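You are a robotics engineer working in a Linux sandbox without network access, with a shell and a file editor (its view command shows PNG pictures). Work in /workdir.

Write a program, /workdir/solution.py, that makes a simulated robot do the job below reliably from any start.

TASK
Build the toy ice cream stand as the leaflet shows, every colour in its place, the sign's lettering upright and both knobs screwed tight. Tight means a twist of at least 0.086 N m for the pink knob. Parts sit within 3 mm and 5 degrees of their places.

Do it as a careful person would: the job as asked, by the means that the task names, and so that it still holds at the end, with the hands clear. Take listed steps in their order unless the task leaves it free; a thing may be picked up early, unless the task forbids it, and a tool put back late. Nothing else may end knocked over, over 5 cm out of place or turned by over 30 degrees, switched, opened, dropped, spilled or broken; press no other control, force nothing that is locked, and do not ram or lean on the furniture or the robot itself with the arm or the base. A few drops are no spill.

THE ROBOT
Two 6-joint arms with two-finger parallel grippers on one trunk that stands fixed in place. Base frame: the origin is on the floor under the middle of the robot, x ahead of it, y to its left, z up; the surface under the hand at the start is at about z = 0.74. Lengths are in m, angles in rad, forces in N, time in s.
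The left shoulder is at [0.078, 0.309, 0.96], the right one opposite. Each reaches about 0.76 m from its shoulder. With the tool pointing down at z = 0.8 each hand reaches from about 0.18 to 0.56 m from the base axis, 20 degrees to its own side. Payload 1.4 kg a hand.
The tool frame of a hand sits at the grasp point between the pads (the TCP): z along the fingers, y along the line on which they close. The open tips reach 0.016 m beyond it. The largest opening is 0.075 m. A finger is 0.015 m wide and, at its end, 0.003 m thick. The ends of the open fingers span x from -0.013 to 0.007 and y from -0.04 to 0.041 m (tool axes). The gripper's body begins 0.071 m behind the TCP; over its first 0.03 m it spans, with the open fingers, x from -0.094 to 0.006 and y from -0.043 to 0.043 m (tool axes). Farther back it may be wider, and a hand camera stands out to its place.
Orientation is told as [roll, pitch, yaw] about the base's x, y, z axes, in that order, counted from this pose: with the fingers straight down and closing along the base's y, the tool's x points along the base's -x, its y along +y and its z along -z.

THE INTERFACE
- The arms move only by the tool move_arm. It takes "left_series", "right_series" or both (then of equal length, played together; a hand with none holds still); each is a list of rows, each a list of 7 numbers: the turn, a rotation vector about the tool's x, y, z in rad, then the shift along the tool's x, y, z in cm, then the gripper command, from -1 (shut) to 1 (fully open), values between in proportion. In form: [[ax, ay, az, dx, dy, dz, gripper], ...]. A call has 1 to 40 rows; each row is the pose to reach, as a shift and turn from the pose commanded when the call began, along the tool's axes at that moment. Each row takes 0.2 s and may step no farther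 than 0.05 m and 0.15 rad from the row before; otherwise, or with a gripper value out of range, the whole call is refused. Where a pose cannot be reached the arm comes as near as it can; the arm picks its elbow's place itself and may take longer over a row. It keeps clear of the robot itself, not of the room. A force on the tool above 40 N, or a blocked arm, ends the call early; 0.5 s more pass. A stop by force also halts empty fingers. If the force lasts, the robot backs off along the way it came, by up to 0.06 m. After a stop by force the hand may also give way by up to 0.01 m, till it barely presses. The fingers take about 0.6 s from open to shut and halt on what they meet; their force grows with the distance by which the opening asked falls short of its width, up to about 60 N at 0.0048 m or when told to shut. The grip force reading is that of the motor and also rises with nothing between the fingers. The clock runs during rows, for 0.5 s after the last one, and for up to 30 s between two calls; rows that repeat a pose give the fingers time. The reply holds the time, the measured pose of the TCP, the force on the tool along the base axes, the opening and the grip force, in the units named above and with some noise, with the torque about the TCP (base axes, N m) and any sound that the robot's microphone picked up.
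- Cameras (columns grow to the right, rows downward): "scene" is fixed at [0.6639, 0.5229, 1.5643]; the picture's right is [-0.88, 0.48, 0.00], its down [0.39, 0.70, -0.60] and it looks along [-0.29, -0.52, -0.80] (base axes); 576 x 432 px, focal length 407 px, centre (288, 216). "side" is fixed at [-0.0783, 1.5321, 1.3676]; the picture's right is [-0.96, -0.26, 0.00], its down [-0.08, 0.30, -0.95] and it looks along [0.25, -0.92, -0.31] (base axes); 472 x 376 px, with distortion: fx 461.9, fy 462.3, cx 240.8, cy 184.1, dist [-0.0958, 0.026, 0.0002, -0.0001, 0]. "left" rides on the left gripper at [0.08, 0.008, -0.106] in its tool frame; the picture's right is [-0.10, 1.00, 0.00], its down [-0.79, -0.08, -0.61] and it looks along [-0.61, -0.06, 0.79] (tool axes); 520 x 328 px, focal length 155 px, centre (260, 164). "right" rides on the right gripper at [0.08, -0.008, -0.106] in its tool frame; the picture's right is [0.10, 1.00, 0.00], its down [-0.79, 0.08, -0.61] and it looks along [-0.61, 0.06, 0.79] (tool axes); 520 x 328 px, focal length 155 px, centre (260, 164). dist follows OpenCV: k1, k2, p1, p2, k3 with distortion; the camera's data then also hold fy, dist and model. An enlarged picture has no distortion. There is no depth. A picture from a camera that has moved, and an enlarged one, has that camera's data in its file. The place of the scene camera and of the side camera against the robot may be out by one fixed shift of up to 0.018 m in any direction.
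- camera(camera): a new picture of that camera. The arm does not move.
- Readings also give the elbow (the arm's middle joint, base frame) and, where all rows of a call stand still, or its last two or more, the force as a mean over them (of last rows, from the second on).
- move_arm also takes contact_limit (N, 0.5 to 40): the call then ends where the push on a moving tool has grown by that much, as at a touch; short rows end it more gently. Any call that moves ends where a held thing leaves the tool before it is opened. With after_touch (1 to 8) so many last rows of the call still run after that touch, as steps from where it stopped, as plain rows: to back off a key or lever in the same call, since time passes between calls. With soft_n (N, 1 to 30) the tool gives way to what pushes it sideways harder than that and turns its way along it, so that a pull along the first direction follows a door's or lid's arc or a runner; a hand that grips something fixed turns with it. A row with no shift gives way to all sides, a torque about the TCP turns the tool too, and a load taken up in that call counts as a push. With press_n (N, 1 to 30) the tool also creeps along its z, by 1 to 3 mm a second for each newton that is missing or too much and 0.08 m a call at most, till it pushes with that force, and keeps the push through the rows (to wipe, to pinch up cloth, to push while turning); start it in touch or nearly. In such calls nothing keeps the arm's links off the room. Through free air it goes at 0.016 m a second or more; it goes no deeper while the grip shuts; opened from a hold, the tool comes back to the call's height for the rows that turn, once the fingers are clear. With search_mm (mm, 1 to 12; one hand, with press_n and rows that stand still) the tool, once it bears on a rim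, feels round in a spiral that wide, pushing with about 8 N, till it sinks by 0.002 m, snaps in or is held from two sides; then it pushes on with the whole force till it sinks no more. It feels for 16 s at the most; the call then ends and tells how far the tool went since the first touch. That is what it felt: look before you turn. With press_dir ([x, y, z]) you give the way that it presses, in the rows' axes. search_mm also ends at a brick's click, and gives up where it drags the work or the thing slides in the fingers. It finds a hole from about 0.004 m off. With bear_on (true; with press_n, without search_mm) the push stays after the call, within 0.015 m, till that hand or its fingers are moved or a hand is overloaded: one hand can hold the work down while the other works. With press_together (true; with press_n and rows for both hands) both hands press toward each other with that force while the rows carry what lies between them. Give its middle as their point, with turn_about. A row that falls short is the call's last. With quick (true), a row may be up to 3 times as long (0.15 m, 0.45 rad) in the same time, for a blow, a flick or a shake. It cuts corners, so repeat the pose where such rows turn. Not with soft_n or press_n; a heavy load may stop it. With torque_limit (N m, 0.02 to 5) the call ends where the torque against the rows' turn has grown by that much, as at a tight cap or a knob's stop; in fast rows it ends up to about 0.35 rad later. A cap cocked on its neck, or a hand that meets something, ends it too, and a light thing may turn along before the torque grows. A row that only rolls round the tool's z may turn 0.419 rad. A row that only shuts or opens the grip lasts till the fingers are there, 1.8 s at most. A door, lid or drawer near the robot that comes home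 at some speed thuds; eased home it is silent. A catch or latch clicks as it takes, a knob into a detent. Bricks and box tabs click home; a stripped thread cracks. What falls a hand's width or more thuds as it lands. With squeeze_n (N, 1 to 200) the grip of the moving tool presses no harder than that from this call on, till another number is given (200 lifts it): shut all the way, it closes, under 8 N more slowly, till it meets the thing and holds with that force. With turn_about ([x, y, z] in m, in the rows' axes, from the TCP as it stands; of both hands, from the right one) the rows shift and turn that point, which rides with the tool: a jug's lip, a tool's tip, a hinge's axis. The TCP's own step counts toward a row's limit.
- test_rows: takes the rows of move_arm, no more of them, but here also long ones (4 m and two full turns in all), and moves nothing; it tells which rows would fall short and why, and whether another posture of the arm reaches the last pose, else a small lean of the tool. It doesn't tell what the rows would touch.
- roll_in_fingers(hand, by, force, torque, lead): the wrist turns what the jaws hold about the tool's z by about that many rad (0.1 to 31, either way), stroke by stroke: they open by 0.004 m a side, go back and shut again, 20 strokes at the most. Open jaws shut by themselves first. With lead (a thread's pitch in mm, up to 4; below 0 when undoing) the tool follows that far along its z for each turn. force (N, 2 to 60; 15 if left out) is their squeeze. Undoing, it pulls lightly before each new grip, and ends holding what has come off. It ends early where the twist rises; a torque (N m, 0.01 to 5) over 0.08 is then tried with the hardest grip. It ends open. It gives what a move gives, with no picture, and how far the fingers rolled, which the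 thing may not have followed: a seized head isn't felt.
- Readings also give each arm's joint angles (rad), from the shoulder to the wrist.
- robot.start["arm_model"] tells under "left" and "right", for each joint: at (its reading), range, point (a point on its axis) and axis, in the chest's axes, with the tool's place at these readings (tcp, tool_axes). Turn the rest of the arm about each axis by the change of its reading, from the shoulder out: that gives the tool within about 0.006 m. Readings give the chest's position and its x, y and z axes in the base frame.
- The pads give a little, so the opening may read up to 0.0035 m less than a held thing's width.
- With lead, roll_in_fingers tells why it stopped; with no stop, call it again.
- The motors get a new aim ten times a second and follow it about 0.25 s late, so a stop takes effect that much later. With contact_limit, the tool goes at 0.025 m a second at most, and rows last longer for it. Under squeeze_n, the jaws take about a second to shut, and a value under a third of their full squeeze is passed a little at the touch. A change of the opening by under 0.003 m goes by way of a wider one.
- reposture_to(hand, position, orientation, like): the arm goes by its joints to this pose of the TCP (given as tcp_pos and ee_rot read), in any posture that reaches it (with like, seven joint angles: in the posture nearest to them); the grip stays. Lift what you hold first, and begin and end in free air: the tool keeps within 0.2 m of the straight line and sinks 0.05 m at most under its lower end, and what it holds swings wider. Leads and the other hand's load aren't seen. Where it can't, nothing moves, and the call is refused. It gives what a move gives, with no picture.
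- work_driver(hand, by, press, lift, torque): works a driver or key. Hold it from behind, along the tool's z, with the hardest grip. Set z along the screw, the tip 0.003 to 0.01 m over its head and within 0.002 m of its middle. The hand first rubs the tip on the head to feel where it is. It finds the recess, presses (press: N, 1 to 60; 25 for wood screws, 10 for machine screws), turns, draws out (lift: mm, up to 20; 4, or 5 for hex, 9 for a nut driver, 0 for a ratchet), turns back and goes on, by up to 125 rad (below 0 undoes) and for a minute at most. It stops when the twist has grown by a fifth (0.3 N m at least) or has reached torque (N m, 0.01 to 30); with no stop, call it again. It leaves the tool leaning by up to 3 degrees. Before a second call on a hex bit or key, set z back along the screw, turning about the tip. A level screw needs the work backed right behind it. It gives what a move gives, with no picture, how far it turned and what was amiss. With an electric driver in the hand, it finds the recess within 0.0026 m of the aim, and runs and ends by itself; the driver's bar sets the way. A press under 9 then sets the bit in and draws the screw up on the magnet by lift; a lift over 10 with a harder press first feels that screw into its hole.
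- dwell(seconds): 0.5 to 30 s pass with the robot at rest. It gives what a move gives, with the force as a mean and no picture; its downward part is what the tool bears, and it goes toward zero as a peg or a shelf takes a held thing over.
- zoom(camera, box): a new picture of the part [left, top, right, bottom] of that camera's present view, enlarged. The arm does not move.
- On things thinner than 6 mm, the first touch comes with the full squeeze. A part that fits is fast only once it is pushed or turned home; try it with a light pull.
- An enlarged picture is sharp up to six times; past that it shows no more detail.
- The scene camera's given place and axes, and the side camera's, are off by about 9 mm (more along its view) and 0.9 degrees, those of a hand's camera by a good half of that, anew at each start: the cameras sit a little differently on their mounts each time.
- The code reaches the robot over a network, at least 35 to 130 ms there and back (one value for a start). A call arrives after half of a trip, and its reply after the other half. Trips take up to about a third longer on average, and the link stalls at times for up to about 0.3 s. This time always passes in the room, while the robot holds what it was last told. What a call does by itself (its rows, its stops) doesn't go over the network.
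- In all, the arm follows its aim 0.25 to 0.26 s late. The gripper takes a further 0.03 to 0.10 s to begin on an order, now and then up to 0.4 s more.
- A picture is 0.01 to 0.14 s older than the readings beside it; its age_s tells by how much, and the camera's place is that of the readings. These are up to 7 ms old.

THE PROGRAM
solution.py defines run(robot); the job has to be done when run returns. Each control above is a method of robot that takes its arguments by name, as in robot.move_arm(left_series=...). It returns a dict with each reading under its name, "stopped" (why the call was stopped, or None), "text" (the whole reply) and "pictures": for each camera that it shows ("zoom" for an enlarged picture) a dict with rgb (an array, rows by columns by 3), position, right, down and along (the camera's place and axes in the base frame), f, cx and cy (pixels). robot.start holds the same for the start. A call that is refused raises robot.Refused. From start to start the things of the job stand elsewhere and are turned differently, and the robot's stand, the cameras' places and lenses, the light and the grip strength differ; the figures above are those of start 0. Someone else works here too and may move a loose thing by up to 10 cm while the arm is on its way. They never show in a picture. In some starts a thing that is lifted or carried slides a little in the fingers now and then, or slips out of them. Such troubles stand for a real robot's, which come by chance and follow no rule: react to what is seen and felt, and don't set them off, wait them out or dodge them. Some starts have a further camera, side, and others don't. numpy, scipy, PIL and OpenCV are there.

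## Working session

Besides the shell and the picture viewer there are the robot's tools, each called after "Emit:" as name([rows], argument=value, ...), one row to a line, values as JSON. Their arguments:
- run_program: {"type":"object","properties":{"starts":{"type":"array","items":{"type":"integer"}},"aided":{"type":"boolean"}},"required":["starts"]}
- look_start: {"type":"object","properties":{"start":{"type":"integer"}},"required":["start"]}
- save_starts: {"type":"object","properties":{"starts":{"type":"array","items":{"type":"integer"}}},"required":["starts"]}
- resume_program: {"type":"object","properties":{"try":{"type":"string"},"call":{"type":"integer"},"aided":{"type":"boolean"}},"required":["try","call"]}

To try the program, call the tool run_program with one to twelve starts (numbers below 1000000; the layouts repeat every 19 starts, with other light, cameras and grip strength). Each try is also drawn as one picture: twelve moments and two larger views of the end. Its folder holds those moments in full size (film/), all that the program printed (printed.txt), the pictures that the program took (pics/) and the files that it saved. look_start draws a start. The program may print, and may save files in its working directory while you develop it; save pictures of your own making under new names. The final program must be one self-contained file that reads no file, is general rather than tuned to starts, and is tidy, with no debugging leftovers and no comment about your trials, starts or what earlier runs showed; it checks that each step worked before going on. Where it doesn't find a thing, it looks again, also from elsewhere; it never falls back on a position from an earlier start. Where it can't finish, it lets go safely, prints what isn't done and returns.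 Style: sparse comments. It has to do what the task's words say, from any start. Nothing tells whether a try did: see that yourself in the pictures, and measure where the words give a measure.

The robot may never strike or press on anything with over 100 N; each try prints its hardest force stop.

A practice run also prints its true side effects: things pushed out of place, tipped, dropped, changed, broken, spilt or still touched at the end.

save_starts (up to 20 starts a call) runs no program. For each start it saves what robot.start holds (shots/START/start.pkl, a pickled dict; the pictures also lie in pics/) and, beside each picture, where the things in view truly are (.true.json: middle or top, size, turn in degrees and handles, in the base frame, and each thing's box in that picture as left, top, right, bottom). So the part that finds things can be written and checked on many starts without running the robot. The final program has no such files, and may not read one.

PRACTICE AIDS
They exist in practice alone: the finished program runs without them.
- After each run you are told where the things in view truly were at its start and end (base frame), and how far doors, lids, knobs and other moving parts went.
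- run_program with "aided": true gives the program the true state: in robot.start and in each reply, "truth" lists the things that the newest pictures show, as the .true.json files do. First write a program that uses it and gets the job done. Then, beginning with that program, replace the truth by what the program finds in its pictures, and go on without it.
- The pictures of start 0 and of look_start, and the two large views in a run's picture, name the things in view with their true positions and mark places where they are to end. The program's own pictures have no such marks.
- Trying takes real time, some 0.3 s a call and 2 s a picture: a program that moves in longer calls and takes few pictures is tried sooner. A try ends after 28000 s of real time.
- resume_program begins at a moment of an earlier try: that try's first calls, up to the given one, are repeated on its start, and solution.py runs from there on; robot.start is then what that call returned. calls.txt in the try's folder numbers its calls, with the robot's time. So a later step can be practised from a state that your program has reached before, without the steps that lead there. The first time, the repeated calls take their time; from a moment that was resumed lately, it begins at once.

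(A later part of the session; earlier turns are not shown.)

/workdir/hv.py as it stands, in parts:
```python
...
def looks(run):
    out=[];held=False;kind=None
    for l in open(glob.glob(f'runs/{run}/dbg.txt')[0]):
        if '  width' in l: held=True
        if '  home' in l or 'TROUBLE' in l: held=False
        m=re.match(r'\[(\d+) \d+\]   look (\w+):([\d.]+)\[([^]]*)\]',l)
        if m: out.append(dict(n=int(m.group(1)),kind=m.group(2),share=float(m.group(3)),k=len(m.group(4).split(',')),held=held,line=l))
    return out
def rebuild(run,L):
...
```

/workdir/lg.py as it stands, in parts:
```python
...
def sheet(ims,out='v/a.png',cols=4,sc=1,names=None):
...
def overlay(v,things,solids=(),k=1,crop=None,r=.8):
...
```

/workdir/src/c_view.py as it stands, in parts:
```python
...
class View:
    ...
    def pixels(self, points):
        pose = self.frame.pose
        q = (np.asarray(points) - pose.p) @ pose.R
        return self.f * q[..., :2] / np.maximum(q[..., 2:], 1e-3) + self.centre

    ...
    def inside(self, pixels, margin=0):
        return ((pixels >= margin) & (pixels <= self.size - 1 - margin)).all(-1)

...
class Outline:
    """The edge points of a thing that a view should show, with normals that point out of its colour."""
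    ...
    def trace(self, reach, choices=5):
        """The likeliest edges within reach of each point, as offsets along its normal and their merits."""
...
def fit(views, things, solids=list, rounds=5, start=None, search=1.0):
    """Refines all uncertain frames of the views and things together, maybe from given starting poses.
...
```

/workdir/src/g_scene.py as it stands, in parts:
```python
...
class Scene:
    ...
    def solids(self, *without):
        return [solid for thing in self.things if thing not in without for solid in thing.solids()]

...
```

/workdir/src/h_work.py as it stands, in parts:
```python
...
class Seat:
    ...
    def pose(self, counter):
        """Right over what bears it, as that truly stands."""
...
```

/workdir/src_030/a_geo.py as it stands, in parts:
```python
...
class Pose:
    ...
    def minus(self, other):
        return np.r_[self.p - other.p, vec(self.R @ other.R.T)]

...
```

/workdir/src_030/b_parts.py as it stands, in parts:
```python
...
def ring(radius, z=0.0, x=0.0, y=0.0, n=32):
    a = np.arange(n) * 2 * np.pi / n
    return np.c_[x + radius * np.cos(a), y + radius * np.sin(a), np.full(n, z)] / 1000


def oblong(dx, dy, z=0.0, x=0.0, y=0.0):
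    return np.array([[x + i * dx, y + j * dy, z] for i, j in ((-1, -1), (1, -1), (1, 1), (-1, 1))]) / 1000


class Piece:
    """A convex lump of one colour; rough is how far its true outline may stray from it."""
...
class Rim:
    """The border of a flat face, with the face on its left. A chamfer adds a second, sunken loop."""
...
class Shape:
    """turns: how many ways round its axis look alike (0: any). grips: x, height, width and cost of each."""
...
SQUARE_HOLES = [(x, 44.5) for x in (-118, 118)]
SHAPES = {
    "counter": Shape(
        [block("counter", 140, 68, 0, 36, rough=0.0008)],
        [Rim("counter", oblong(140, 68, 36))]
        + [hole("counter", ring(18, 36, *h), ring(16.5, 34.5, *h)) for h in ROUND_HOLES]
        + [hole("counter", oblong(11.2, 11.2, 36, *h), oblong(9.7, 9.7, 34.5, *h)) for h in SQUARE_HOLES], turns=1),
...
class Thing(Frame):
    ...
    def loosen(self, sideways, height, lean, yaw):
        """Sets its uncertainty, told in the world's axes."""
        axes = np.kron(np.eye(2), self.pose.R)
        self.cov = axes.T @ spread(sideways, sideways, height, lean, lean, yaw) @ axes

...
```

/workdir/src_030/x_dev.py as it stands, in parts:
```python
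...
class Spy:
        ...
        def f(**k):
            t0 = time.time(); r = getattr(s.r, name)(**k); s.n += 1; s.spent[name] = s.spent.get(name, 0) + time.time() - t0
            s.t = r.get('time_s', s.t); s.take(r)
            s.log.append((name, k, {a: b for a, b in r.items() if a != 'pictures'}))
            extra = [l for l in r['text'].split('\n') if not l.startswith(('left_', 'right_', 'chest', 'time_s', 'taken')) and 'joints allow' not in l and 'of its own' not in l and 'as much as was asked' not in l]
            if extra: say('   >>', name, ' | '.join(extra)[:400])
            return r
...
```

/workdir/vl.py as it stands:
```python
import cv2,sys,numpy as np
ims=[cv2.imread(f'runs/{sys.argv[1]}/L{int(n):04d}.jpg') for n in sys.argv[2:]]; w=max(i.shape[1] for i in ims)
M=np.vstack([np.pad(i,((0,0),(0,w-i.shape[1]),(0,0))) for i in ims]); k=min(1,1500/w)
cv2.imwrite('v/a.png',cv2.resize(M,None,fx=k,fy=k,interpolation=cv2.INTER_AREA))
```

View /workdir/runs/032_start2027/film.png

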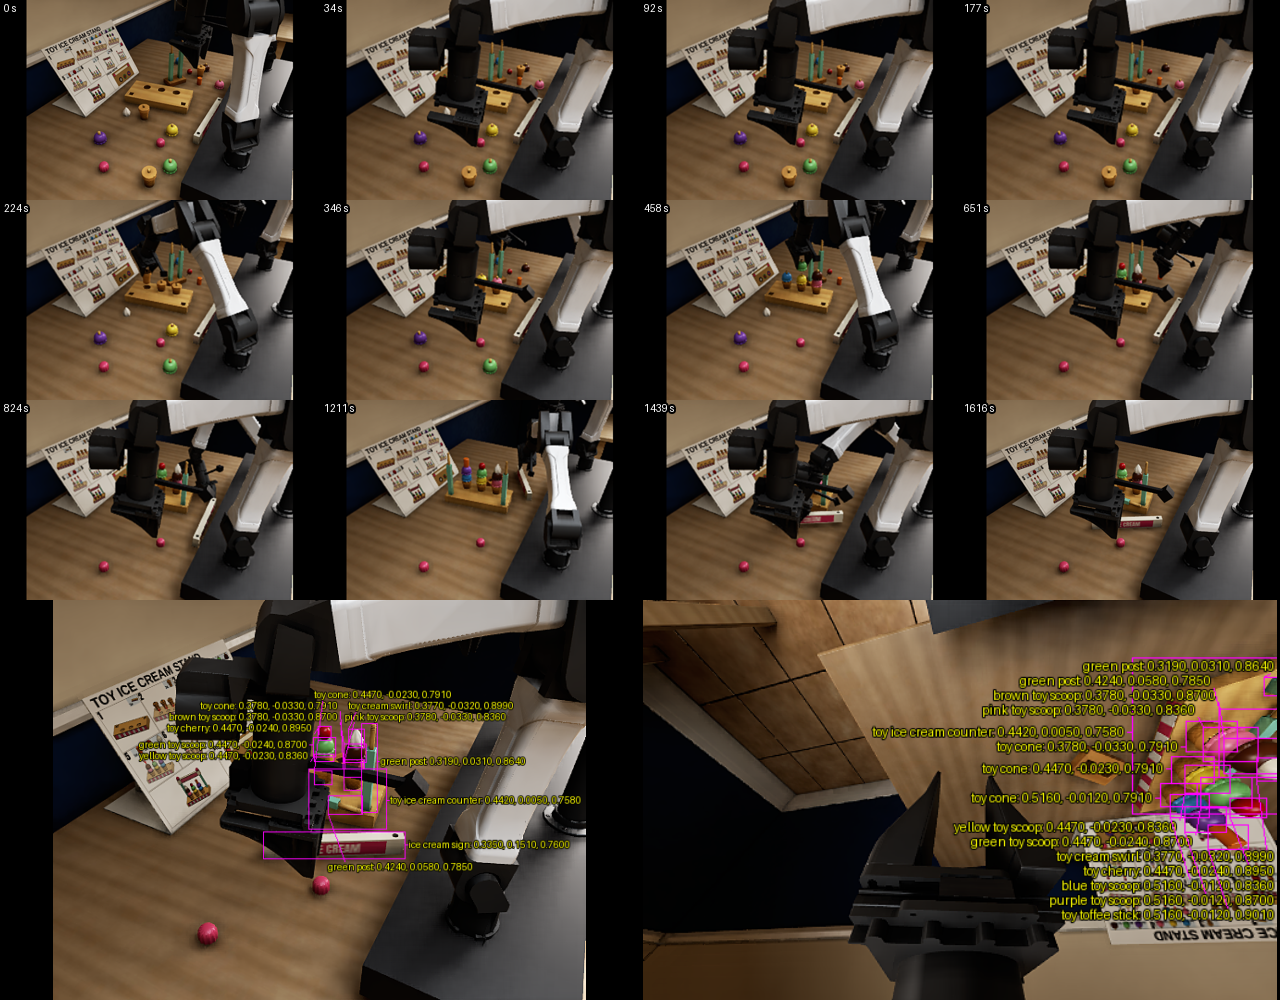

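```bash
cd /workdir && grep "confirm" runs/032_start2027/dbg.txt | tail -7; sed -n '/^\[700 /,$p' runs/032_start2027/dbg.txt | grep -v "register\|final\|hand off\| firm" | cut -c1-150 | head -70; python3 vl.py 032_start2027 554 563 672 >/dev/null; for f in runs/032_*/dbg.txt; do tail -n1 $f | cut -c1-200; grep -c " firm" $f; done
```

```text
[394 674]   confirm [ 0.   0.3  0.1 -4.8  3.   3.1]
[418 728]   confirm [ 0.3  0.3  0.5  1.3 -1.5 -3.2]
[444 797]   confirm [   0.5    0.4    0.8    2.2   -3.8 1569. ]
[563 969]   confirm [   0.3   -0.6    1.2  -20.8  114.  3133.7]
[618 1183]   confirm [ -1.   -0.6   1.3  41.2 -64.5   0.7]
[672 1253]   confirm [  -0.3    0.1    1.1  -21.1  115.  3135.6]
[730 1357]   confirm [  -0.     3.8   -1.    49.7  -89.1 3136.9]
[700 1262] counter 0.81 0.64 [0.4424 0.0054 0.74  ] 0.1663509514115239
[700 1262] beliefs pos:0.8/71 pos:0.0/0 blu:0.3/85 pur:0.7/87 gre:0.7/82 pin:0.6/67 yel:0.3/73 bro:0.7/65 che:0.6/86 tof:0.5/91 kno:1.4/68 kno:1.8/65 
[700 1262] STASH m18 call 700
[700 1262] choose sign left 2.7 tilt 30 grip [30.  0. 22.] lean 0.00  [0.4 0.  0.9]
[700 1262] travel left 0.018 [array([0.396, 0.048, 0.995])]
[704 1278]   look post:0.59[0, 17, 25] sign:0.76[102, 185, 163] hand [-0.   0.4  0.2 -0.3 -0.3 -2.9]
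[706 1281]   look post:0.86[25] brown:0.80[11] cherry:0.91[31] swirl:0.94[45] sign:0.94[77] hand [-0.7 -0.6  0.3  2.4 -0.2  3.4]
[707 1283]   at grasp [ 1.   0.  -0.4 -2.5  1.4  1. ]
[708 1285]   width 0.0217 0.022
[709 1286] TROUBLE no free way for the left arm
[710 1317] travel left 0.018 [array([0.26 , 0.139, 1.008]), array([0.339, 0.146, 0.812]), array([0.308, 0.131, 0.79 ])]
[715 1341]   look sign:0.85[98, 87, 254, 188] counter:0.90[92, 121, 56, 80] post:0.95[14, 29, 0, 67] hand [ -1.8  -0.    1.4 -10.4   3.1  -3.5]
[715 1341] travel left 0.018 [array([0.307, 0.133, 0.79 ])]
[720 1346]   look sign:0.79[101, 111, 254, 187] counter:0.89[70, 124, 56, 80] post:0.86[9, 27, 0, 68] hand [-0.5 -0.8  0.2 -2.   0.7 -3. ]
[724 1351]   look sign:0.69[102, 256, 171] counter:0.88[60, 48, 81] post:0.96[5, 0, 66] hand [ 0.1 -0.7 -0.3 -0.   0.1 -1.6]
[724 1351]   aim [ 1.3 -2.7  8.5 -4.5  4.3 -2.6]
[725 1354]   down [ 0.9 -0.5  0.8 -1.4 -9.8 -1. ] [-1.8  0.6  4.8]
[725 1354]   home [ 0.9 -0.5  0.8 -1.4 -9.8 -1. ] [-1.8  0.6  4.8]
[730 1357]   look sign:0.82[125, 285, 182] counter:0.85[53, 57, 83] hand [ 1.9 -0.3 -1.   1.7  0.3  2.2]
[730 1357]   confirm [  -0.     3.8   -1.    49.7  -89.1 3136.9]
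[730 1357] travel left 0.018 [array([0.33 , 0.241, 0.878]), array([0.24, 0.42, 1.  ])]
[757 1363] counter 0.81 0.52 [0.4414 0.0062 0.74  ] 0.15917244483222992
[757 1363] beliefs pos:1.0/62 pos:0.0/0 blu:0.3/87 pur:0.7/78 gre:0.7/80 pin:0.6/63 yel:0.3/70 bro:0.7/63 che:0.6/84 tof:0.5/83 kno:1.3/68 kno:1.3/63 
[757 1363] STASH m19 call 757
[757 1363] choose sign right 2.7 tilt 30 grip [-30.   0.  22.] lean 0.00  [0.4 0.  0.9]
[757 1363] travel right 0.018 [array([ 0.312, -0.284,  1.006]), array([ 0.391, -0.031,  0.999]), array([0.361, 0.162, 0.845]), array([0.361, 0.162, 0.
[761 1400]   look sign:0.82[54, 89, 142] hand [ 0.1 -0.8 -0.4 -3.1 -0.   0.4]
[763 1403]   look sign:0.95[56] hand [ 0.0097  0.0405  0.7336 -0.9075  0.423   0.0151]
[764 1404]   at grasp [ 1.1  0.2  1.   3.1 -3.   3.6]
[765 1406]   width 0.0219 0.022
[766 1407] TROUBLE no way to set the sign as it is held
[767 1408] TROUBLE no free way for the right arm
[768 1439] TROUBLE no free way for the right arm
[769 1470] TROUBLE no free way for the right arm
[770 1502] TROUBLE no free way for the right arm
[774 1567] travel right 0.004 [array([0.32 , 0.135, 0.923]), array([ 0.257, -0.001,  0.972]), array([ 0.258, -0.171,  1.002]), array([ 0.24, -0.42,  1
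[777 1616] real 6446 s cpu 2892 {'move_arm': 2381, 'zoom': 647}
[770 1423] real 4083 s cpu 726 {'move_arm': 2380, 'zoom': 534}
0
[857 1587] real 4580 s cpu 784 {'move_arm': 2749, 'zoom': 581}
28
[788 1506] real 4603 s cpu 1036 {'move_arm': 2482, 'zoom': 568}
0
[777 1616] real 6446 s cpu 2892 {'move_arm': 2381, 'zoom': 647}
0
[770 1469] real 3985 s cpu 581 {'move_arm': 2428, 'zoom': 606}
0
[971 1685] real 4682 s cpu 790 {'move_arm': 2776, 'zoom': 665}
35
```

View /workdir/v/a.png

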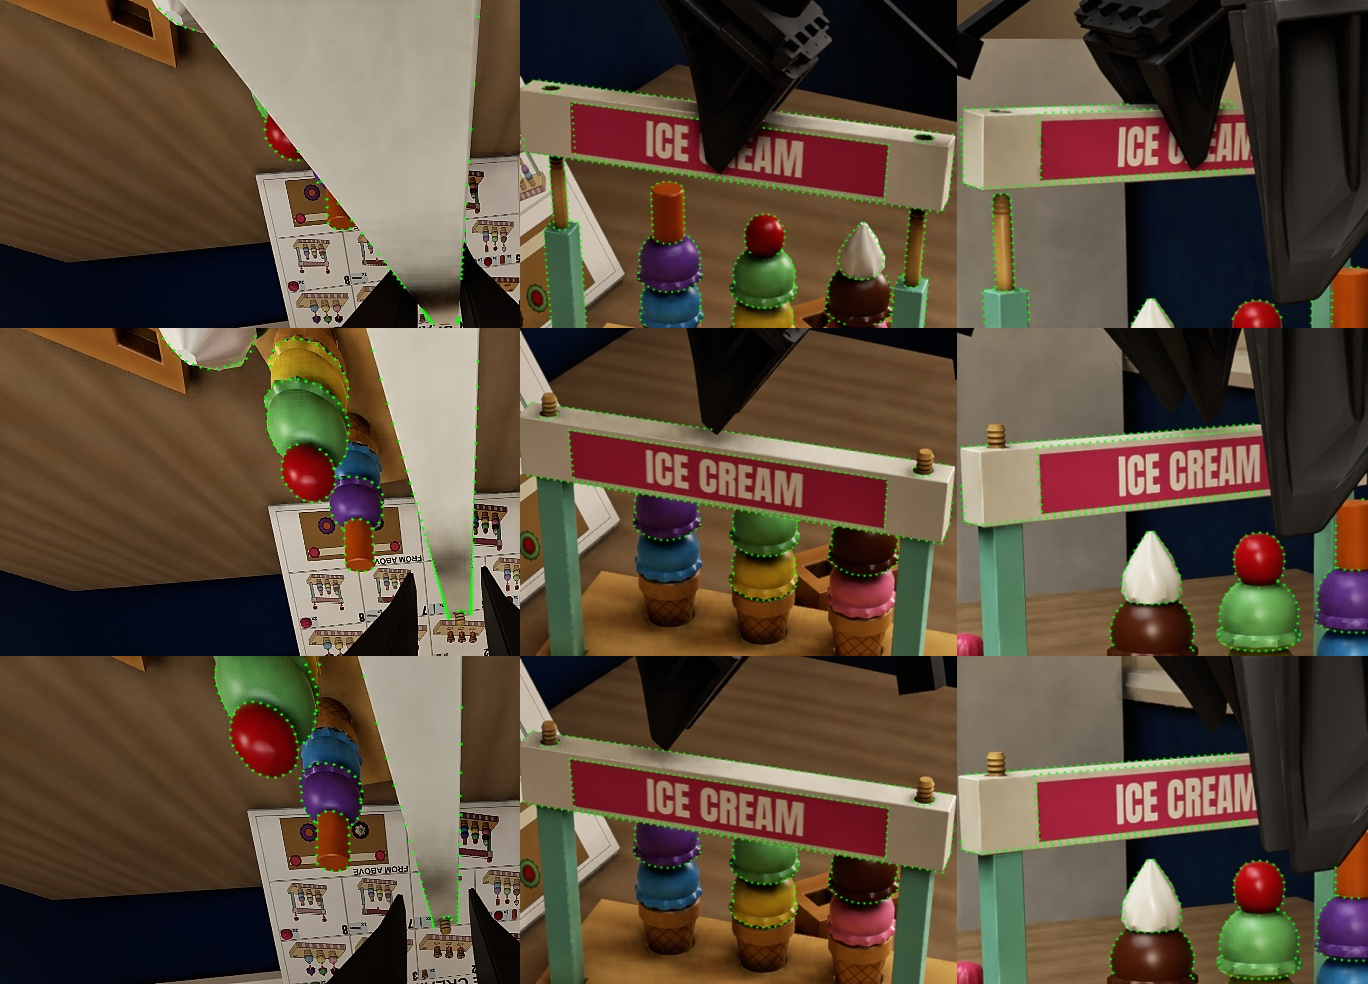

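```bash
cd /workdir && cat > e50.py <<'EOF'
from hv import *
run='032_start2027'; L=[l for l in looks(run) if l['n']==563][0]
arm,views,thing,T=rebuild(run,L); S=lambda:[s for t in T for s in t.solids()]
sign=[t for t in T if t.kind=='sign'][0]; print(sign.pose.p,sign.pose.lean)
sign.loosen(.001,.002,1e-5,.02); p0=sign.pose
fit(views,[sign],S); print(sign.pose.minus(p0)*1000)
ims=[]
for v in views[1:]:
    for x in (-0.1,0.1):
        c=v.pixels(sign.pose([x,0,0.02]))
        if not v.inside(c): continue
        k=5; im=overlay(v,[sign],S(),k,r=1.3); x0,y0=np.clip((c*k).astype(int)-[330,290],0,None); ims.append(im[y0:y0+580,x0:x0+660])
sheet(ims,cols=2)
EOF
OMP_NUM_THREADS=1 python3 e50.py
```

```text
[0.4354 0.0485 0.918 ] 0.0
[ 0.0885  1.8118  1.4457 -0.     -0.0001 -5.2303]
```

View /workdir/v/a.png

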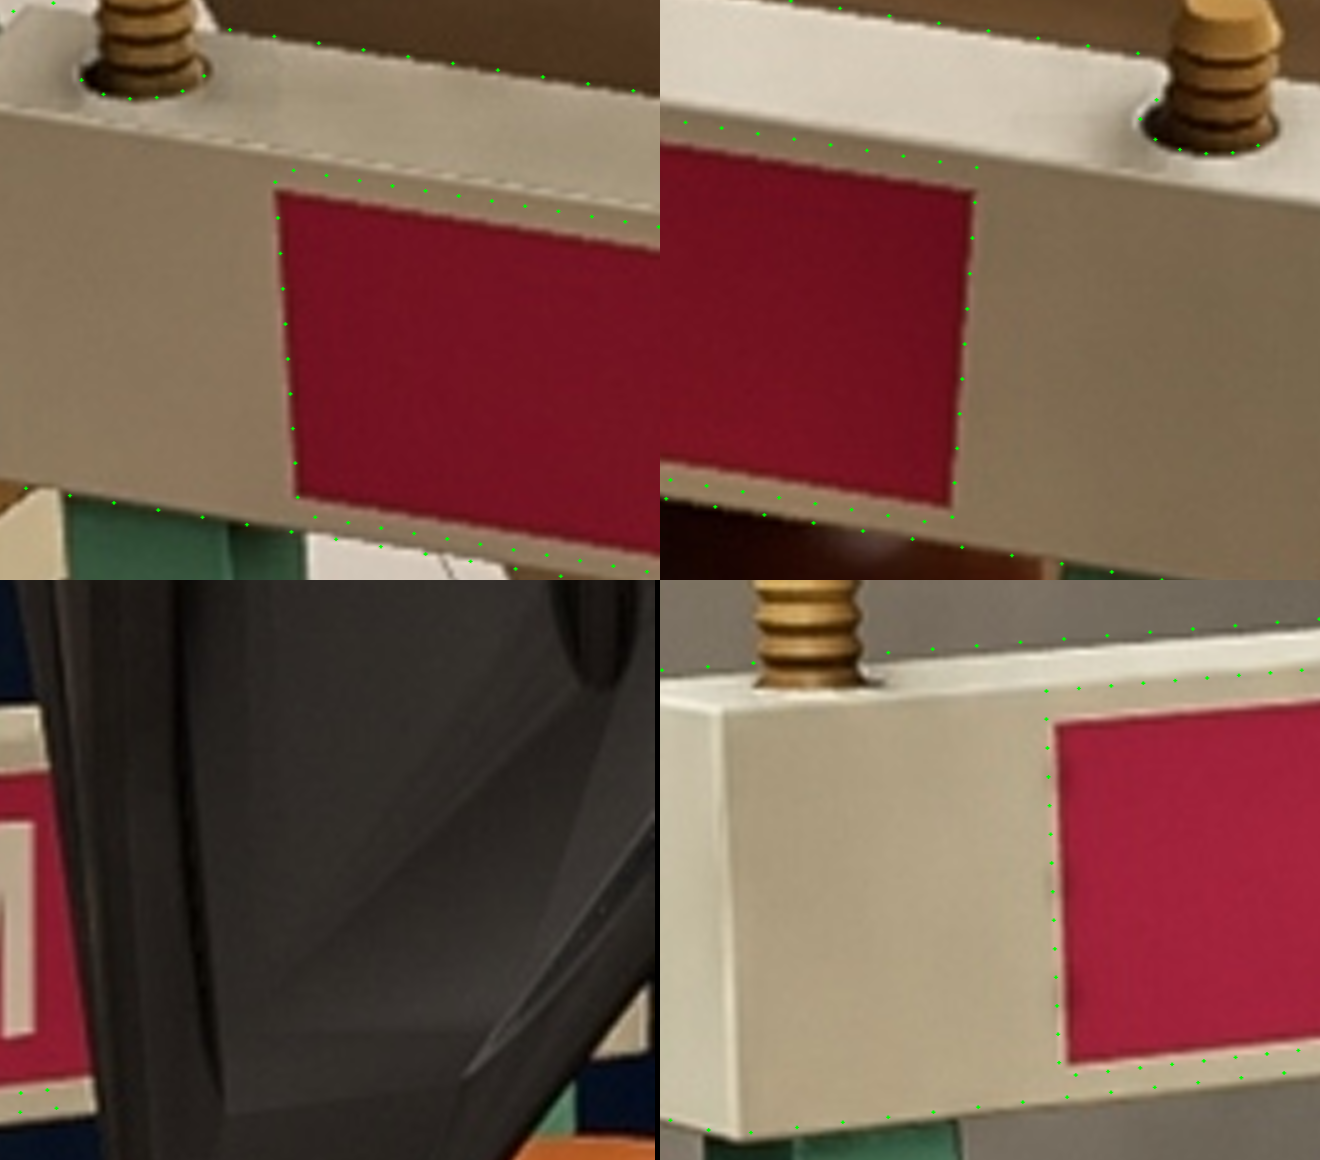

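```bash
cd /workdir && cat > e51.py <<'EOF'
from hv import *
def shape(h,l,ch):
    lab=lambda side:Rim("magenta", oblong(l * -side, h, 0, 0, 20)[:, [0, 2, 1]] + [0, 0.011 * side, 0], [0, side, 0])
    body=Piece('white',np.vstack([oblong(135-c,11-c,z) for z,c in ((0,ch),(ch,0),(40-ch,0),(40,ch))]))
    return Shape([body],[lab(1),lab(-1)]+[Rim("white", ring(5.9, 40, x)[::-1]) for x, _ in SQUARE_HOLES],turns=2)
for run,n in [a.split(':') for a in sys.argv[1:]]:
    L=[l for l in looks(run) if l['n']==int(n)][0]; print(run,n)
    for h,l,ch in ((18,100,0),(16.5,100,0),(16,100,0),(15.5,100,0),(16,100,.6),(16,100,1.2),(16,99.5,.6)):
        SHAPES['sign']=shape(h,l,ch)
        arm,views,thing,T=rebuild(run,L); S=lambda:[s for t in T for s in t.solids()]
        sign=[t for t in T if t.kind=='sign'][0]; sign.loosen(.001,.002,.03,.02); p0=sign.pose
        near=[t for t in T if t.kind in('post','green','purple','brown')]
        rep=fit(views,[sign]+near,S); res=[]
        for v in views:
            o=Outline(v,sign,S()); off,m=o.trace(np.full(len(o.points),2+.001*np.median(o.scale)),1); ok=m[:,0]>.3; d=off[:,0]/o.scale*1000
            res.append('%.2f/%.2f(%.2f)'%(np.median(d[ok&~o.rims]),np.median(d[ok&o.rims]) if (ok&o.rims).any() else 0,np.std(d[ok])))
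        print('  ',h,l,ch,[round(float(rep[v,sign][1]),2) for v in views],(sign.pose.minus(p0)*1000).round(1),*res,flush=True)
EOF
for r in 032_start2020 032_start2025 031_start2028; do grep -A1 "look sign" runs/$r/dbg.txt | grep confirm | tail -1; done
export OMP_NUM_THREADS=1; (python3 e51.py 032_start2027:563 032_start2027:672 > o1.txt 2>&1 & python3 e51.py 031_start2028:593 031_start2014:703 > o2.txt 2>&1; wait); cat o1.txt o2.txt
```

```text
[499 875]   confirm [-0.127  -0.6544 -0.0475 -1.1942 -0.5164 -0.6572]
[504 942]   confirm [ 0.4 -0.6  0.5  1.1  2.5  1.5]
[593 1075]   confirm [   -0.1     0.4     0.2     5.3    -3.1 -3138.9]
032_start2027 563
   18 100 0 [0.97, 0.7, 0.55] [  0.5  -1.1   0.9 -87.3 -15.8  -4.9] -0.04/-0.06(0.30) -0.07/-0.27(0.77) -0.17/-0.37(0.72)
   16.5 100 0 [0.97, 0.94, 0.98] [ 0.1  0.4  0.2 -5.3 -1.1 -4.1] -0.09/0.40(0.28) -0.12/-0.35(0.36) -0.15/-0.52(0.26)
   16 100 0 [0.98, 0.96, 0.98] [ 0.4  0.5  0.2 -3.1 -0.9 -3.6] -0.10/0.32(0.27) -0.12/0.08(0.27) -0.15/-0.13(0.14)
   15.5 100 0 [0.98, 0.91, 0.89] [ 0.7  0.7  0.2 -1.6 -1.4 -2.2] -0.10/0.04(0.28) -0.09/0.45(0.37) -0.12/0.34(0.31)
   16 100 0.6 [0.98, 0.99, 0.99] [ 0.6  0.7  0.2 -7.  -1.7 -3.2] -0.03/-0.02(0.29) 0.16/0.09(0.23) -0.02/-0.07(0.16)
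   16 100 1.2 [0.98, 0.99, 1.0] [  0.6   0.6   0.2 -10.9  -2.1  -3.7] 0.04/-0.04(0.27) 0.44/0.10(0.25) 0.10/-0.06(0.19)
   16 99.5 0.6 [0.98, 0.95, 0.96] [ 0.1  0.5  0.2 -6.4 -1.3 -4.5] -0.03/0.28(0.27) 0.15/0.10(0.35) -0.03/-0.07(0.16)
032_start2027 672
   18 100 0 [0.93, 0.73, 0.55] [ -0.2  -0.    0.9 -85.4 -15.6  -2.4] -0.08/0.03(0.38) -0.12/-0.31(0.73) -0.14/-0.38(0.70)
   16.5 100 0 [0.98, 0.96, 0.99] [-0.5  1.3  0.2 -3.9 -1.4 -2.3] -0.10/0.13(0.38) -0.19/-0.39(0.25) -0.13/-0.49(0.27)
   16 100 0 [0.98, 1.0, 0.98] [-0.3  1.4  0.2 -0.7 -1.  -1.8] -0.12/0.05(0.37) -0.16/-0.01(0.21) -0.15/-0.11(0.16)
   15.5 100 0 [1.0, 0.96, 0.89] [-0.1  1.3  0.2  0.8 -1.4 -1.3] -0.08/0.03(0.46) -0.12/0.36(0.35) -0.11/0.35(0.35)
   16 100 0.6 [0.98, 1.0, 0.99] [-0.2  1.3  0.2 -5.7 -1.5 -2.8] -0.00/0.09(0.41) 0.10/0.03(0.15) -0.04/-0.06(0.20)
   16 100 1.2 [0.95, 1.0, 1.0] [ -0.1   1.1   0.2 -10.2  -2.2  -3.1] 0.10/0.03(0.25) 0.38/0.06(0.19) 0.12/-0.04(0.18)
   16 99.5 0.6 [0.98, 0.96, 0.99] [-0.6  1.3  0.2 -5.1 -1.3 -3.1] -0.01/0.13(0.43) 0.08/0.04(0.25) -0.04/-0.05(0.17)
031_start2028 593
   18 100 0 [0.93, 0.91, 0.59] [  0.6   0.3   0.1 -11.5 -45.7   3. ] -0.49/0.22(0.33) -0.11/-0.74(0.40) -0.38/-1.40(0.52)
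   16.5 100 0 [1.0, 1.0, 0.89] [-0.1  0.2  0.  -2.  -5.5  3.3] -0.06/-0.01(0.55) -0.41/-0.24(0.17) -0.30/-0.29(0.21)
   16 100 0 [0.99, 0.99, 0.96] [-0.1  0.2  0.  -1.2 -1.9  3.9] -0.04/-0.03(0.41) -0.36/-0.13(0.22) -0.22/0.01(0.21)
   15.5 100 0 [0.99, 0.86, 0.78] [-0.2  0.3  0.  -0.3  2.4  4.7] 0.02/-0.06(0.42) -0.26/0.22(0.34) -0.20/0.31(0.32)
   16 100 0.6 [0.93, 1.0, 0.94] [-0.4  0.7  0.1 -0.2  0.1  5.4] -0.56/0.26(0.68) -0.17/-0.13(0.16) 0.11/0.05(0.18)
   16 100 1.2 [0.92, 0.93, 0.92] [-0.4  0.8  0.1 -0.4  0.2  6.5] -0.63/0.28(0.56) 0.19/-0.08(0.27) 0.42/0.01(0.27)
   16 99.5 0.6 [0.93, 0.99, 0.96] [-0.3  0.6  0.  -0.6 -0.9  4.9] -0.57/0.27(0.70) -0.17/-0.00(0.18) 0.08/0.05(0.22)bash: 10606 Killed                     python3 e51.py 031_start2028:593 031_start2014:703 > o2.txt 2>&1
```

```bash
cd /workdir; grep -n "oblong(100" src/b_parts.py; n=$(grep -n "TROUBLE" runs/032_start2023/dbg.txt | head -1 | cut -d: -f1); sed -n "$((n-7)),$((n+1))p" runs/032_start2023/dbg.txt | cut -c1-170; grep "choose sign" runs/032_start2023/dbg.txt; echo; n=$(grep -n "TROUBLE" runs/032_start2068/dbg.txt | head -1 | cut -d: -f1); sed -n "$((n-9)),$((n+5))p" runs/032_start2068/dbg.txt | cut -c1-330; for r in 2023 2068; do grep -A1 " firm" runs/032_start$r/dbg.txt | cut -c1-150 | awk '/ firm/{printf "%s ", substr($0, index($0,"] [")+2); next} {print}' | cut -c1-420; done
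```

```text
122:    loop = oblong(100 * -side, 18, 0, 0, 20)[:, [0, 2, 1]] + [0, 0.011 * side, 0]
[480 777] choose sign left 2.8 tilt 35 grip [-30.   0.  22.] lean 0.00  [ 0.5 -0.   0.9]
[480 777] travel right 0.018 [array([ 0.304, -0.277,  0.948]), array([ 0.24, -0.42,  1.  ])]
[481 793] travel left 0.018 [array([0.292, 0.218, 0.935]), array([ 0.281, -0.051,  0.815])]
[485 798]   look counter:0.88[84, 26, 83] sign:0.81[79, 188, 228] hand [0.1 0.1 0.9 2.4 1.  0.6]
[487 801]   look counter:0.91[74] sign:0.96[82] hand [-0.4 -0.2  0.1 -2.6  1.4  1.1]
[488 803]   at grasp [-0.4 -1.2  0.4  2.   1.1 -3.8]
[489 804]   width 0.0216 0.022
[490 806] TROUBLE no way to set the sign as it is held
[491 807] travel left 0.018 [array([ 0.277, -0.034,  0.816]), array([0.25 , 0.067, 0.79 ])]
[480 777] choose sign left 2.8 tilt 35 grip [-30.   0.  22.] lean 0.00  [ 0.5 -0.   0.9]
[536 829] choose sign right 2.0 tilt 50 grip [ 0.  0. 22.] lean 0.00  [ 0.5 -0.   0.9]

[467 786]   confirm [    0.6    -0.1     0.4    -0.5    -3.5 -3134.4]
[467 786] STASH m15 call 467
[467 786] choose post right 3.7 tilt 30 grip [  0.   0. 140.] lean 0.00  [ 0.5 -0.1  0.8]
[467 786] travel right 0.018 [array([ 0.494, -0.1  ,  0.931]), array([ 0.568, -0.109,  0.931])]
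[471 797]   look post:0.96[135, 80, 112] hand [-0.2809 -0.2875 -0.3985 -0.3681 -0.3517  0.4761]
[473 800]   look post:0.88[127] hand [-0.0754  0.1133 -0.6011  0.1845  0.4427  0.0763]
[474 802]   at grasp [ 2.8  1.9  2.7  3.3 -4.1 -3.3]
[475 803]   width 0.0174 0.018
[476 804]    >> move_arm right hand out of reach, approached as far as the arm can: row 3 (row 3: the arm can't take that pose from this posture; short by 0.007 m and 0.0 rad)
[476 804] TROUBLE the right arm fell short
[477 805] travel right 0.018 [array([ 0.549, -0.132,  0.952]), array([ 0.387, -0.157,  0.95 ]), array([ 0.274, -0.18 ,  0.911])]
[478 813] resync [ -2.5   1.4   6.4 -19.3  35.4   4.7]
[483 814]   firm [0. 0. 0.] [0.48 0.19 0.92 0.79]
[483 814]   firm [0.004 0.    0.   ] [0.53 0.25 0.92 0.79]
[483 814]   firm [0.    0.004 0.   ] [0.48 0.28 0.93 0.86]
[0.35 0.35 0.89] [0.35 0.35 0.89] [0.35 0.35 0.89] [0.35 0.35 0.89] [0.35 0.35 0.89] [0.35 0.35 0.88] [0.35 0.35 0.89] [549 870]   slid 0.81 > 0.79 [-1.3 -1.8 -2.3 -0.3 -9.5  0.7]
--
[0.35 0.9 ] [0.35 0.9 ] [0.35 0.9 ] [0.35 0.9 ] [0.35 0.9 ] [0.35 0.9 ] [0.35 0.9 ] [552 894]   look sign:0.81[0, 211] post:0.64[0, 4] post:0.96[0, 116] blue:0.84[0, 21] purple:0.81[0, 12] green:0.82[0, 13] pink:0.35[0, 0] yellow:0.89
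--
[0.35 0.91] [0.35 0.91] [0.35 0.91] [0.35 0.91] [0.35 0.91] [0.35 0.91] [0.35 0.91] [557 918]   look sign:0.83[0, 210] post:0.35[0, 0] post:0.97[0, 117] blue:0.88[0, 23] purple:0.81[0, 12] green:0.83[0, 14] pink:0.35[0, 0] yellow:0.87
--
[0.35 0.9 ] [0.35 0.9 ] [0.35 0.9 ] [0.35 0.9 ] [0.35 0.9 ] [0.35 0.9 ] [0.35 0.9 ] [562 940]   look sign:0.88[0, 210] post:0.35[0, 0] post:0.96[0, 116] blue:0.85[0, 23] purple:0.81[0, 12] green:0.82[0, 13] pink:0.35[0, 0] yellow:0.89
[0.48 0.19 0.92 0.79] [0.53 0.25 0.92 0.79] [0.48 0.28 0.93 0.86] [0.55 0.25 0.92 0.78] [0.51 0.29 0.93 0.81] [0.54 0.16 0.91 0.78] [0.48 0.29 0.93 0.83] [483 814]   look post:0.83[80, 0, 88, 85] counter:0.31[119, 211, 30, 8] hand [ 1.6  0.4 -0.7  2.6 -0.6  5.8]
--
[0.35 0.35 0.92 0.9 ] [0.35 0.35 0.91 0.9 ] [0.35 0.35 0.91 0.9 ] [0.35 0.35 0.91 0.9 ] [0.35 0.35 0.91 0.89] [0.35 0.35 0.91 0.9 ] [0.35 0.35 0.92 0.9 ] [621 987]   look sign:0.84[0, 0, 181, 103] post:0.35[0, 0, 0, 0] blue:0.80[0, 0, 11, 0] purple:0.92[0, 0, 38, 0] green:0.90[0, 0, 28, 0] pink:0.35[0, 
[0.35 0.95 0.96] [0.35 0.95 0.96] [0.35 0.95 0.96] [0.35 0.95 0.96] [0.35 0.95 0.96] [0.35 0.95 0.96] [0.35 0.95 0.96] [625 1018]   look sign:0.92[0, 180, 97] post:0.64[0, 0, 4] blue:0.82[0, 13, 0] purple:0.94[0, 37, 8] green:0.93[0, 39, 0] pink:0.35[0, 0, 0] yellow:0.
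--
[0.62 0.89] [0.66 0.89] [0.7  0.86] [0.64 0.88] [0.64 0.88] [0.62 0.89] [0.62 0.88] [786 1393]   slid 0.72 > 0.69 [ 0.   0.  -0.3 -0.2  1.7  1.4]
--
[0.54 0.87] [0.55 0.87] [0.74 0.84] [0.75 0.91] [0.55 0.87] [0.59 0.87] [0.55 0.88] [830 1440]   look knob:0.92[41, 20] sign:0.78[47, 67] hand [-0.056  -0.1122 -0.193   0.0907  0.727  -0.0083]
```

```bash
cd /workdir && cat build.sh && wc -l src/*.py && cat src/b_parts.py
```

```text
cd /workdir; cat "$@" > solution.py; python3 -c "import ast;ast.parse(open('solution.py').read())"; date
   144 src/a_geo.py
   184 src/b_parts.py
   271 src/c_view.py
   247 src/d_arm.py
   140 src/e_find.py
   166 src/f_plan.py
   329 src/g_scene.py
   601 src/h_work.py
    80 src/x_dev.py
  2162 total


# ---------------------------------------------------------------- the parts (sizes in mm)

# hue in degrees, how far it may stray, least and most saturation, least and most brightness
COLOURS = {
    "counter": (42, 11, 0.1, 0.85, 0.45, 1.0),
    "wood": (32, 10, 0.48, 1.0, 0.15, 1.0),
    "peg": (33, 11, 0.35, 1.0, 0.15, 1.0),
    "white": (0, 180, 0.0, 0.33, 0.3, 1.0),
    "cream": (0, 180, 0.0, 0.4, 0.35, 1.0),
    "paper": (0, 180, 0.0, 0.45, 0.2, 1.0),
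    "pink": (-13, 12, 0.33, 0.65, 0.3, 1.0),
    "magenta": (-13, 7, 0.62, 0.92, 0.2, 1.0),
    "red": (0, 4, 0.72, 1.0, 0.16, 1.0),
    "orange": (21, 7, 0.64, 1.0, 0.24, 1.0),
    "brown": (16, 8, 0.52, 1.0, 0.05, 0.38),
    "yellow": (47, 8, 0.58, 1.0, 0.28, 1.0),
    "green": (101, 17, 0.35, 0.75, 0.2, 1.0),
    "mint": (125, 40, 0.17, 0.5, 0.12, 1.0),
    "blue": (203, 10, 0.42, 0.85, 0.18, 1.0),
    "purple": (286, 24, 0.40, 0.95, 0.13, 1.0),
    "dark": (0, 180, 0.0, 1.0, 0.0, 0.2),
}


def ring(radius, z=0.0, x=0.0, y=0.0, n=32):
    a = np.arange(n) * 2 * np.pi / n
    return np.c_[x + radius * np.cos(a), y + radius * np.sin(a), np.full(n, z)] / 1000


def oblong(dx, dy, z=0.0, x=0.0, y=0.0):
    return np.array([[x + i * dx, y + j * dy, z] for i, j in ((-1, -1), (1, -1), (1, 1), (-1, 1))]) / 1000


class Piece:
    """A convex lump of one colour; rough is how far its true outline may stray from it."""

    def __init__(self, colour, vertices, turned=False, rough=0.0001):
        self.colour, self.vertices, self.turned, self.rough = colour, vertices, turned, rough
        self.hull = ConvexHull(vertices)
        self.planes = np.unique(self.hull.equations.round(7), axis=0)
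        low, high = vertices.min(0), vertices.max(0)
        self.centre, self.half = (low + high) / 2, (high - low) / 2
        self.radius = norm(vertices - self.centre, axis=1).max()

    def surface(self, count):
        """Points scattered over it, with their normals."""
        rng, corners = np.random.default_rng(0), self.vertices[self.hull.simplices]
        area = norm(np.cross(corners[:, 1] - corners[:, 0], corners[:, 2] - corners[:, 0]), axis=1)
        k = rng.choice(len(area), count, p=area / area.sum())
        return (corners[k] * rng.dirichlet([1, 1, 1], count)[..., None]).sum(1), self.hull.equations[k, :3]

    def crossing(self, eye, points, margin):
        """Where the rays from the eye (0) to the points (1) enter it; infinity where they miss."""
        a = self.planes[:, :3] @ eye + self.planes[:, 3] - margin
        b = points @ self.planes[:, :3].T + self.planes[:, 3] - margin
        t = a / np.where(a == b, 1e-12, a - b)
        enter, leave = np.where(a >= b, t, 0).max(1), np.where(a < b, t, np.inf).min(1)
        return np.where(enter < leave, enter, np.inf)

    def distance(self, points):
        """From the cylinder or box round it."""
        d = abs(points - self.centre)
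        if self.turned:
            d = np.stack([np.hypot(d[..., 0], d[..., 1]), d[..., 2]], -1) - self.half[1:]
        else:
            d = d - self.half
        return norm(np.maximum(d, 0), axis=-1) + np.minimum(d.max(-1), 0)


def lathe(colour, *profile, rough=0.0001):
    return Piece(colour, np.vstack([ring(r, z) for r, z in profile]), True, rough)


def block(colour, dx, dy, low, high, x=0.0, y=0.0, rough=0.0001):
    return Piece(colour, np.vstack([oblong(dx, dy, z, x, y) for z in (low, high)]), False, rough)


class Rim:
    """The border of a flat face, with the face on its left. A chamfer adds a second, sunken loop."""

    def __init__(self, colour, loop, normal=UP, sunken=None):
        self.colour, self.loop, self.normal, self.sunken = colour, loop, np.array(normal), sunken


def hole(colour, loop, sunken):
    return Rim(colour, loop[::-1], UP, sunken[::-1])


def thinned(points, gap, most):
    chosen, distance = [], np.full(len(points), np.inf)
    while len(chosen) < most and distance.max() > gap:
        chosen.append(points[distance.argmax()])
        distance = np.minimum(distance, norm(points - chosen[-1], axis=1))
    return np.array(chosen)


class Shape:
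    """turns: how many ways round its axis look alike (0: any). grips: x, height, width and cost of each."""

    def __init__(self, pieces, rims=(), turns=0, grips=()):
        self.pieces, self.rims, self.turns, self.grips = pieces, rims, turns, np.array(grips) / 1000
        self.vertices = np.vstack([p.vertices for p in pieces])
        low, high = self.vertices.min(0), self.vertices.max(0)
        self.centre, self.height = (low + high) / 2, high[2]
        self.radius = norm(self.vertices - self.centre, axis=1).max()
        self.skin = thinned(np.vstack([self.vertices] + [p.surface(300)[0] for p in pieces]), 0.012, 120)


def peg(z):
    return lathe("peg", (4.9, z), (4.9, z + 9.3), (3.6, z + 11))


def scoop(colour):
    dome = lathe(colour, (19.5, 5), (21.8, 13), (21.9, 19), (19.4, 25.9), (14.8, 31.6), (10.8, 34))
    return Shape([dome, peg(34), lathe(colour, (19, 0), (23.2, 3.8), (20.5, 5.5), rough=0.001)],
                 grips=[(0, 17, 44, 0), (0, 21, 43, 0.5), (0, 43, 10, 2)])


def label(side):
    loop = oblong(100 * -side, 18, 0, 0, 20)[:, [0, 2, 1]] + [0, 0.011 * side, 0]
    return Rim("magenta", loop, [0, side, 0])


ROUND_HOLES = [(x, -28.5) for x in (-70, 0, 70)]
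SQUARE_HOLES = [(x, 44.5) for x in (-118, 118)]
SHAPES = {
    "counter": Shape(
        [block("counter", 140, 68, 0, 36, rough=0.0008)],
        [Rim("counter", oblong(140, 68, 36))]
        + [hole("counter", ring(18, 36, *h), ring(16.5, 34.5, *h)) for h in ROUND_HOLES]
        + [hole("counter", oblong(11.2, 11.2, 36, *h), oblong(9.7, 9.7, 34.5, *h)) for h in SQUARE_HOLES], turns=1),
    "cone": Shape([lathe("wood", (22, 43), (22, 55), (21, 56)), peg(56),
                   lathe("wood", (15.9, 20), (20.1, 43)), lathe("wood", (15, 0), (15.9, 1.2), (15.9, 20))],
                  grips=[(0, 50, 44, 0), (0, 65, 10, 2)]),
    **{name: scoop(name) for name in ("pink", "yellow", "blue", "brown", "green", "purple")},
    "swirl": Shape([lathe("cream", (13, 0), (15.5, 6.5), (14.8, 13), (8.1, 26.6), (1.6, 35.2), rough=0.0007)], grips=[(0, 11, 29, 0), (0, 14, 29, 0.3), (0, 17, 29, 1)]),
    "cherry": Shape([lathe("red", (9.1, 0), (12.9, 4.6), (14, 11.3), (13.6, 17.8), (9, 25), (5, 27))], grips=[(0, 13, 28, 0), (0, 16, 28, 0.3), (0, 19, 28, 1)]),
    "toffee": Shape([lathe("orange", (10.3, 0), (11.3, 1), (11.3, 37), (10.3, 38))], grips=[(0, 22, 23, 0), (0, 30, 23, 0.5)]),
    "knob": Shape([lathe("magenta", (12, 0), (15.4, 3), (15.4, 17.5), (12, 23.5), (3.5, 26.3), rough=0.0004)],
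                  grips=[(0, 13, 30.5, 0), (0, 15.5, 30.5, 0.3), (0, 18, 30.5, 1)]),
    "post": Shape([block("mint", 9, 9, 0, 160), lathe("peg", (5, 160), (5, 210), (3.5, 212))], turns=4,
                  grips=[(0, 140, 18, 0), (0, 115, 18, 0), (0, 90, 18, 0.2)]),
    "sign": Shape([block("white", 135, 11, 0, 40)],
                  [label(1), label(-1)] + [Rim("white", ring(5.9, 40, x)[::-1]) for x, _ in SQUARE_HOLES],
                  turns=2, grips=[(x, z, 22, (x / 60) ** 2 + (z != 22))
                                  for x in range(-120, 121, 30) for z in (15, 22, 30)]),
    "trunk": Shape([block("dark", 121, 432, 796, 856, 41, rough=0.002)]),
    "holder": Shape([block("wood", 51, 30, 0, 20, rough=0.001)], turns=2),
    "leaflet": Shape([block("paper", 2, 210, 0, 297, 2, rough=0.001), block(None, 50, 200, 20, 200, 55)], turns=1),
}


class Thing(Frame):
    def __init__(self, kind, pose, cov=None, parent=None):
        super().__init__(pose, cov, parent)
        self.kind, self.shape = kind, SHAPES[kind]

    @property
    def centre(self):
        return self.pose(self.shape.centre)

    @property
    def fallen(self):
        return self.pose.lean > 0.3

    def solids(self):
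        pose = self.pose
        return [(piece, pose, self) for piece in self.shape.pieces]

    def loosen(self, sideways, height, lean, yaw):
        """Sets its uncertainty, told in the world's axes."""
        axes = np.kron(np.eye(2), self.pose.R)
        self.cov = axes.T @ spread(sideways, sideways, height, lean, lean, yaw) @ axes

    def unsettle(self, sideways, yaw):
        """Makes its place on the table uncertain. A post has play in its holder, and what has fallen may roll."""
        if self.fallen:
            self.loosen(sideways, 0.003, 0.12, 0.15)
        elif self.kind == "post":
            self.loosen(sideways, 0.002, 0.03, 4 * yaw)
        else:
            self.loosen(sideways, 0.0004, 0.003, yaw)
```

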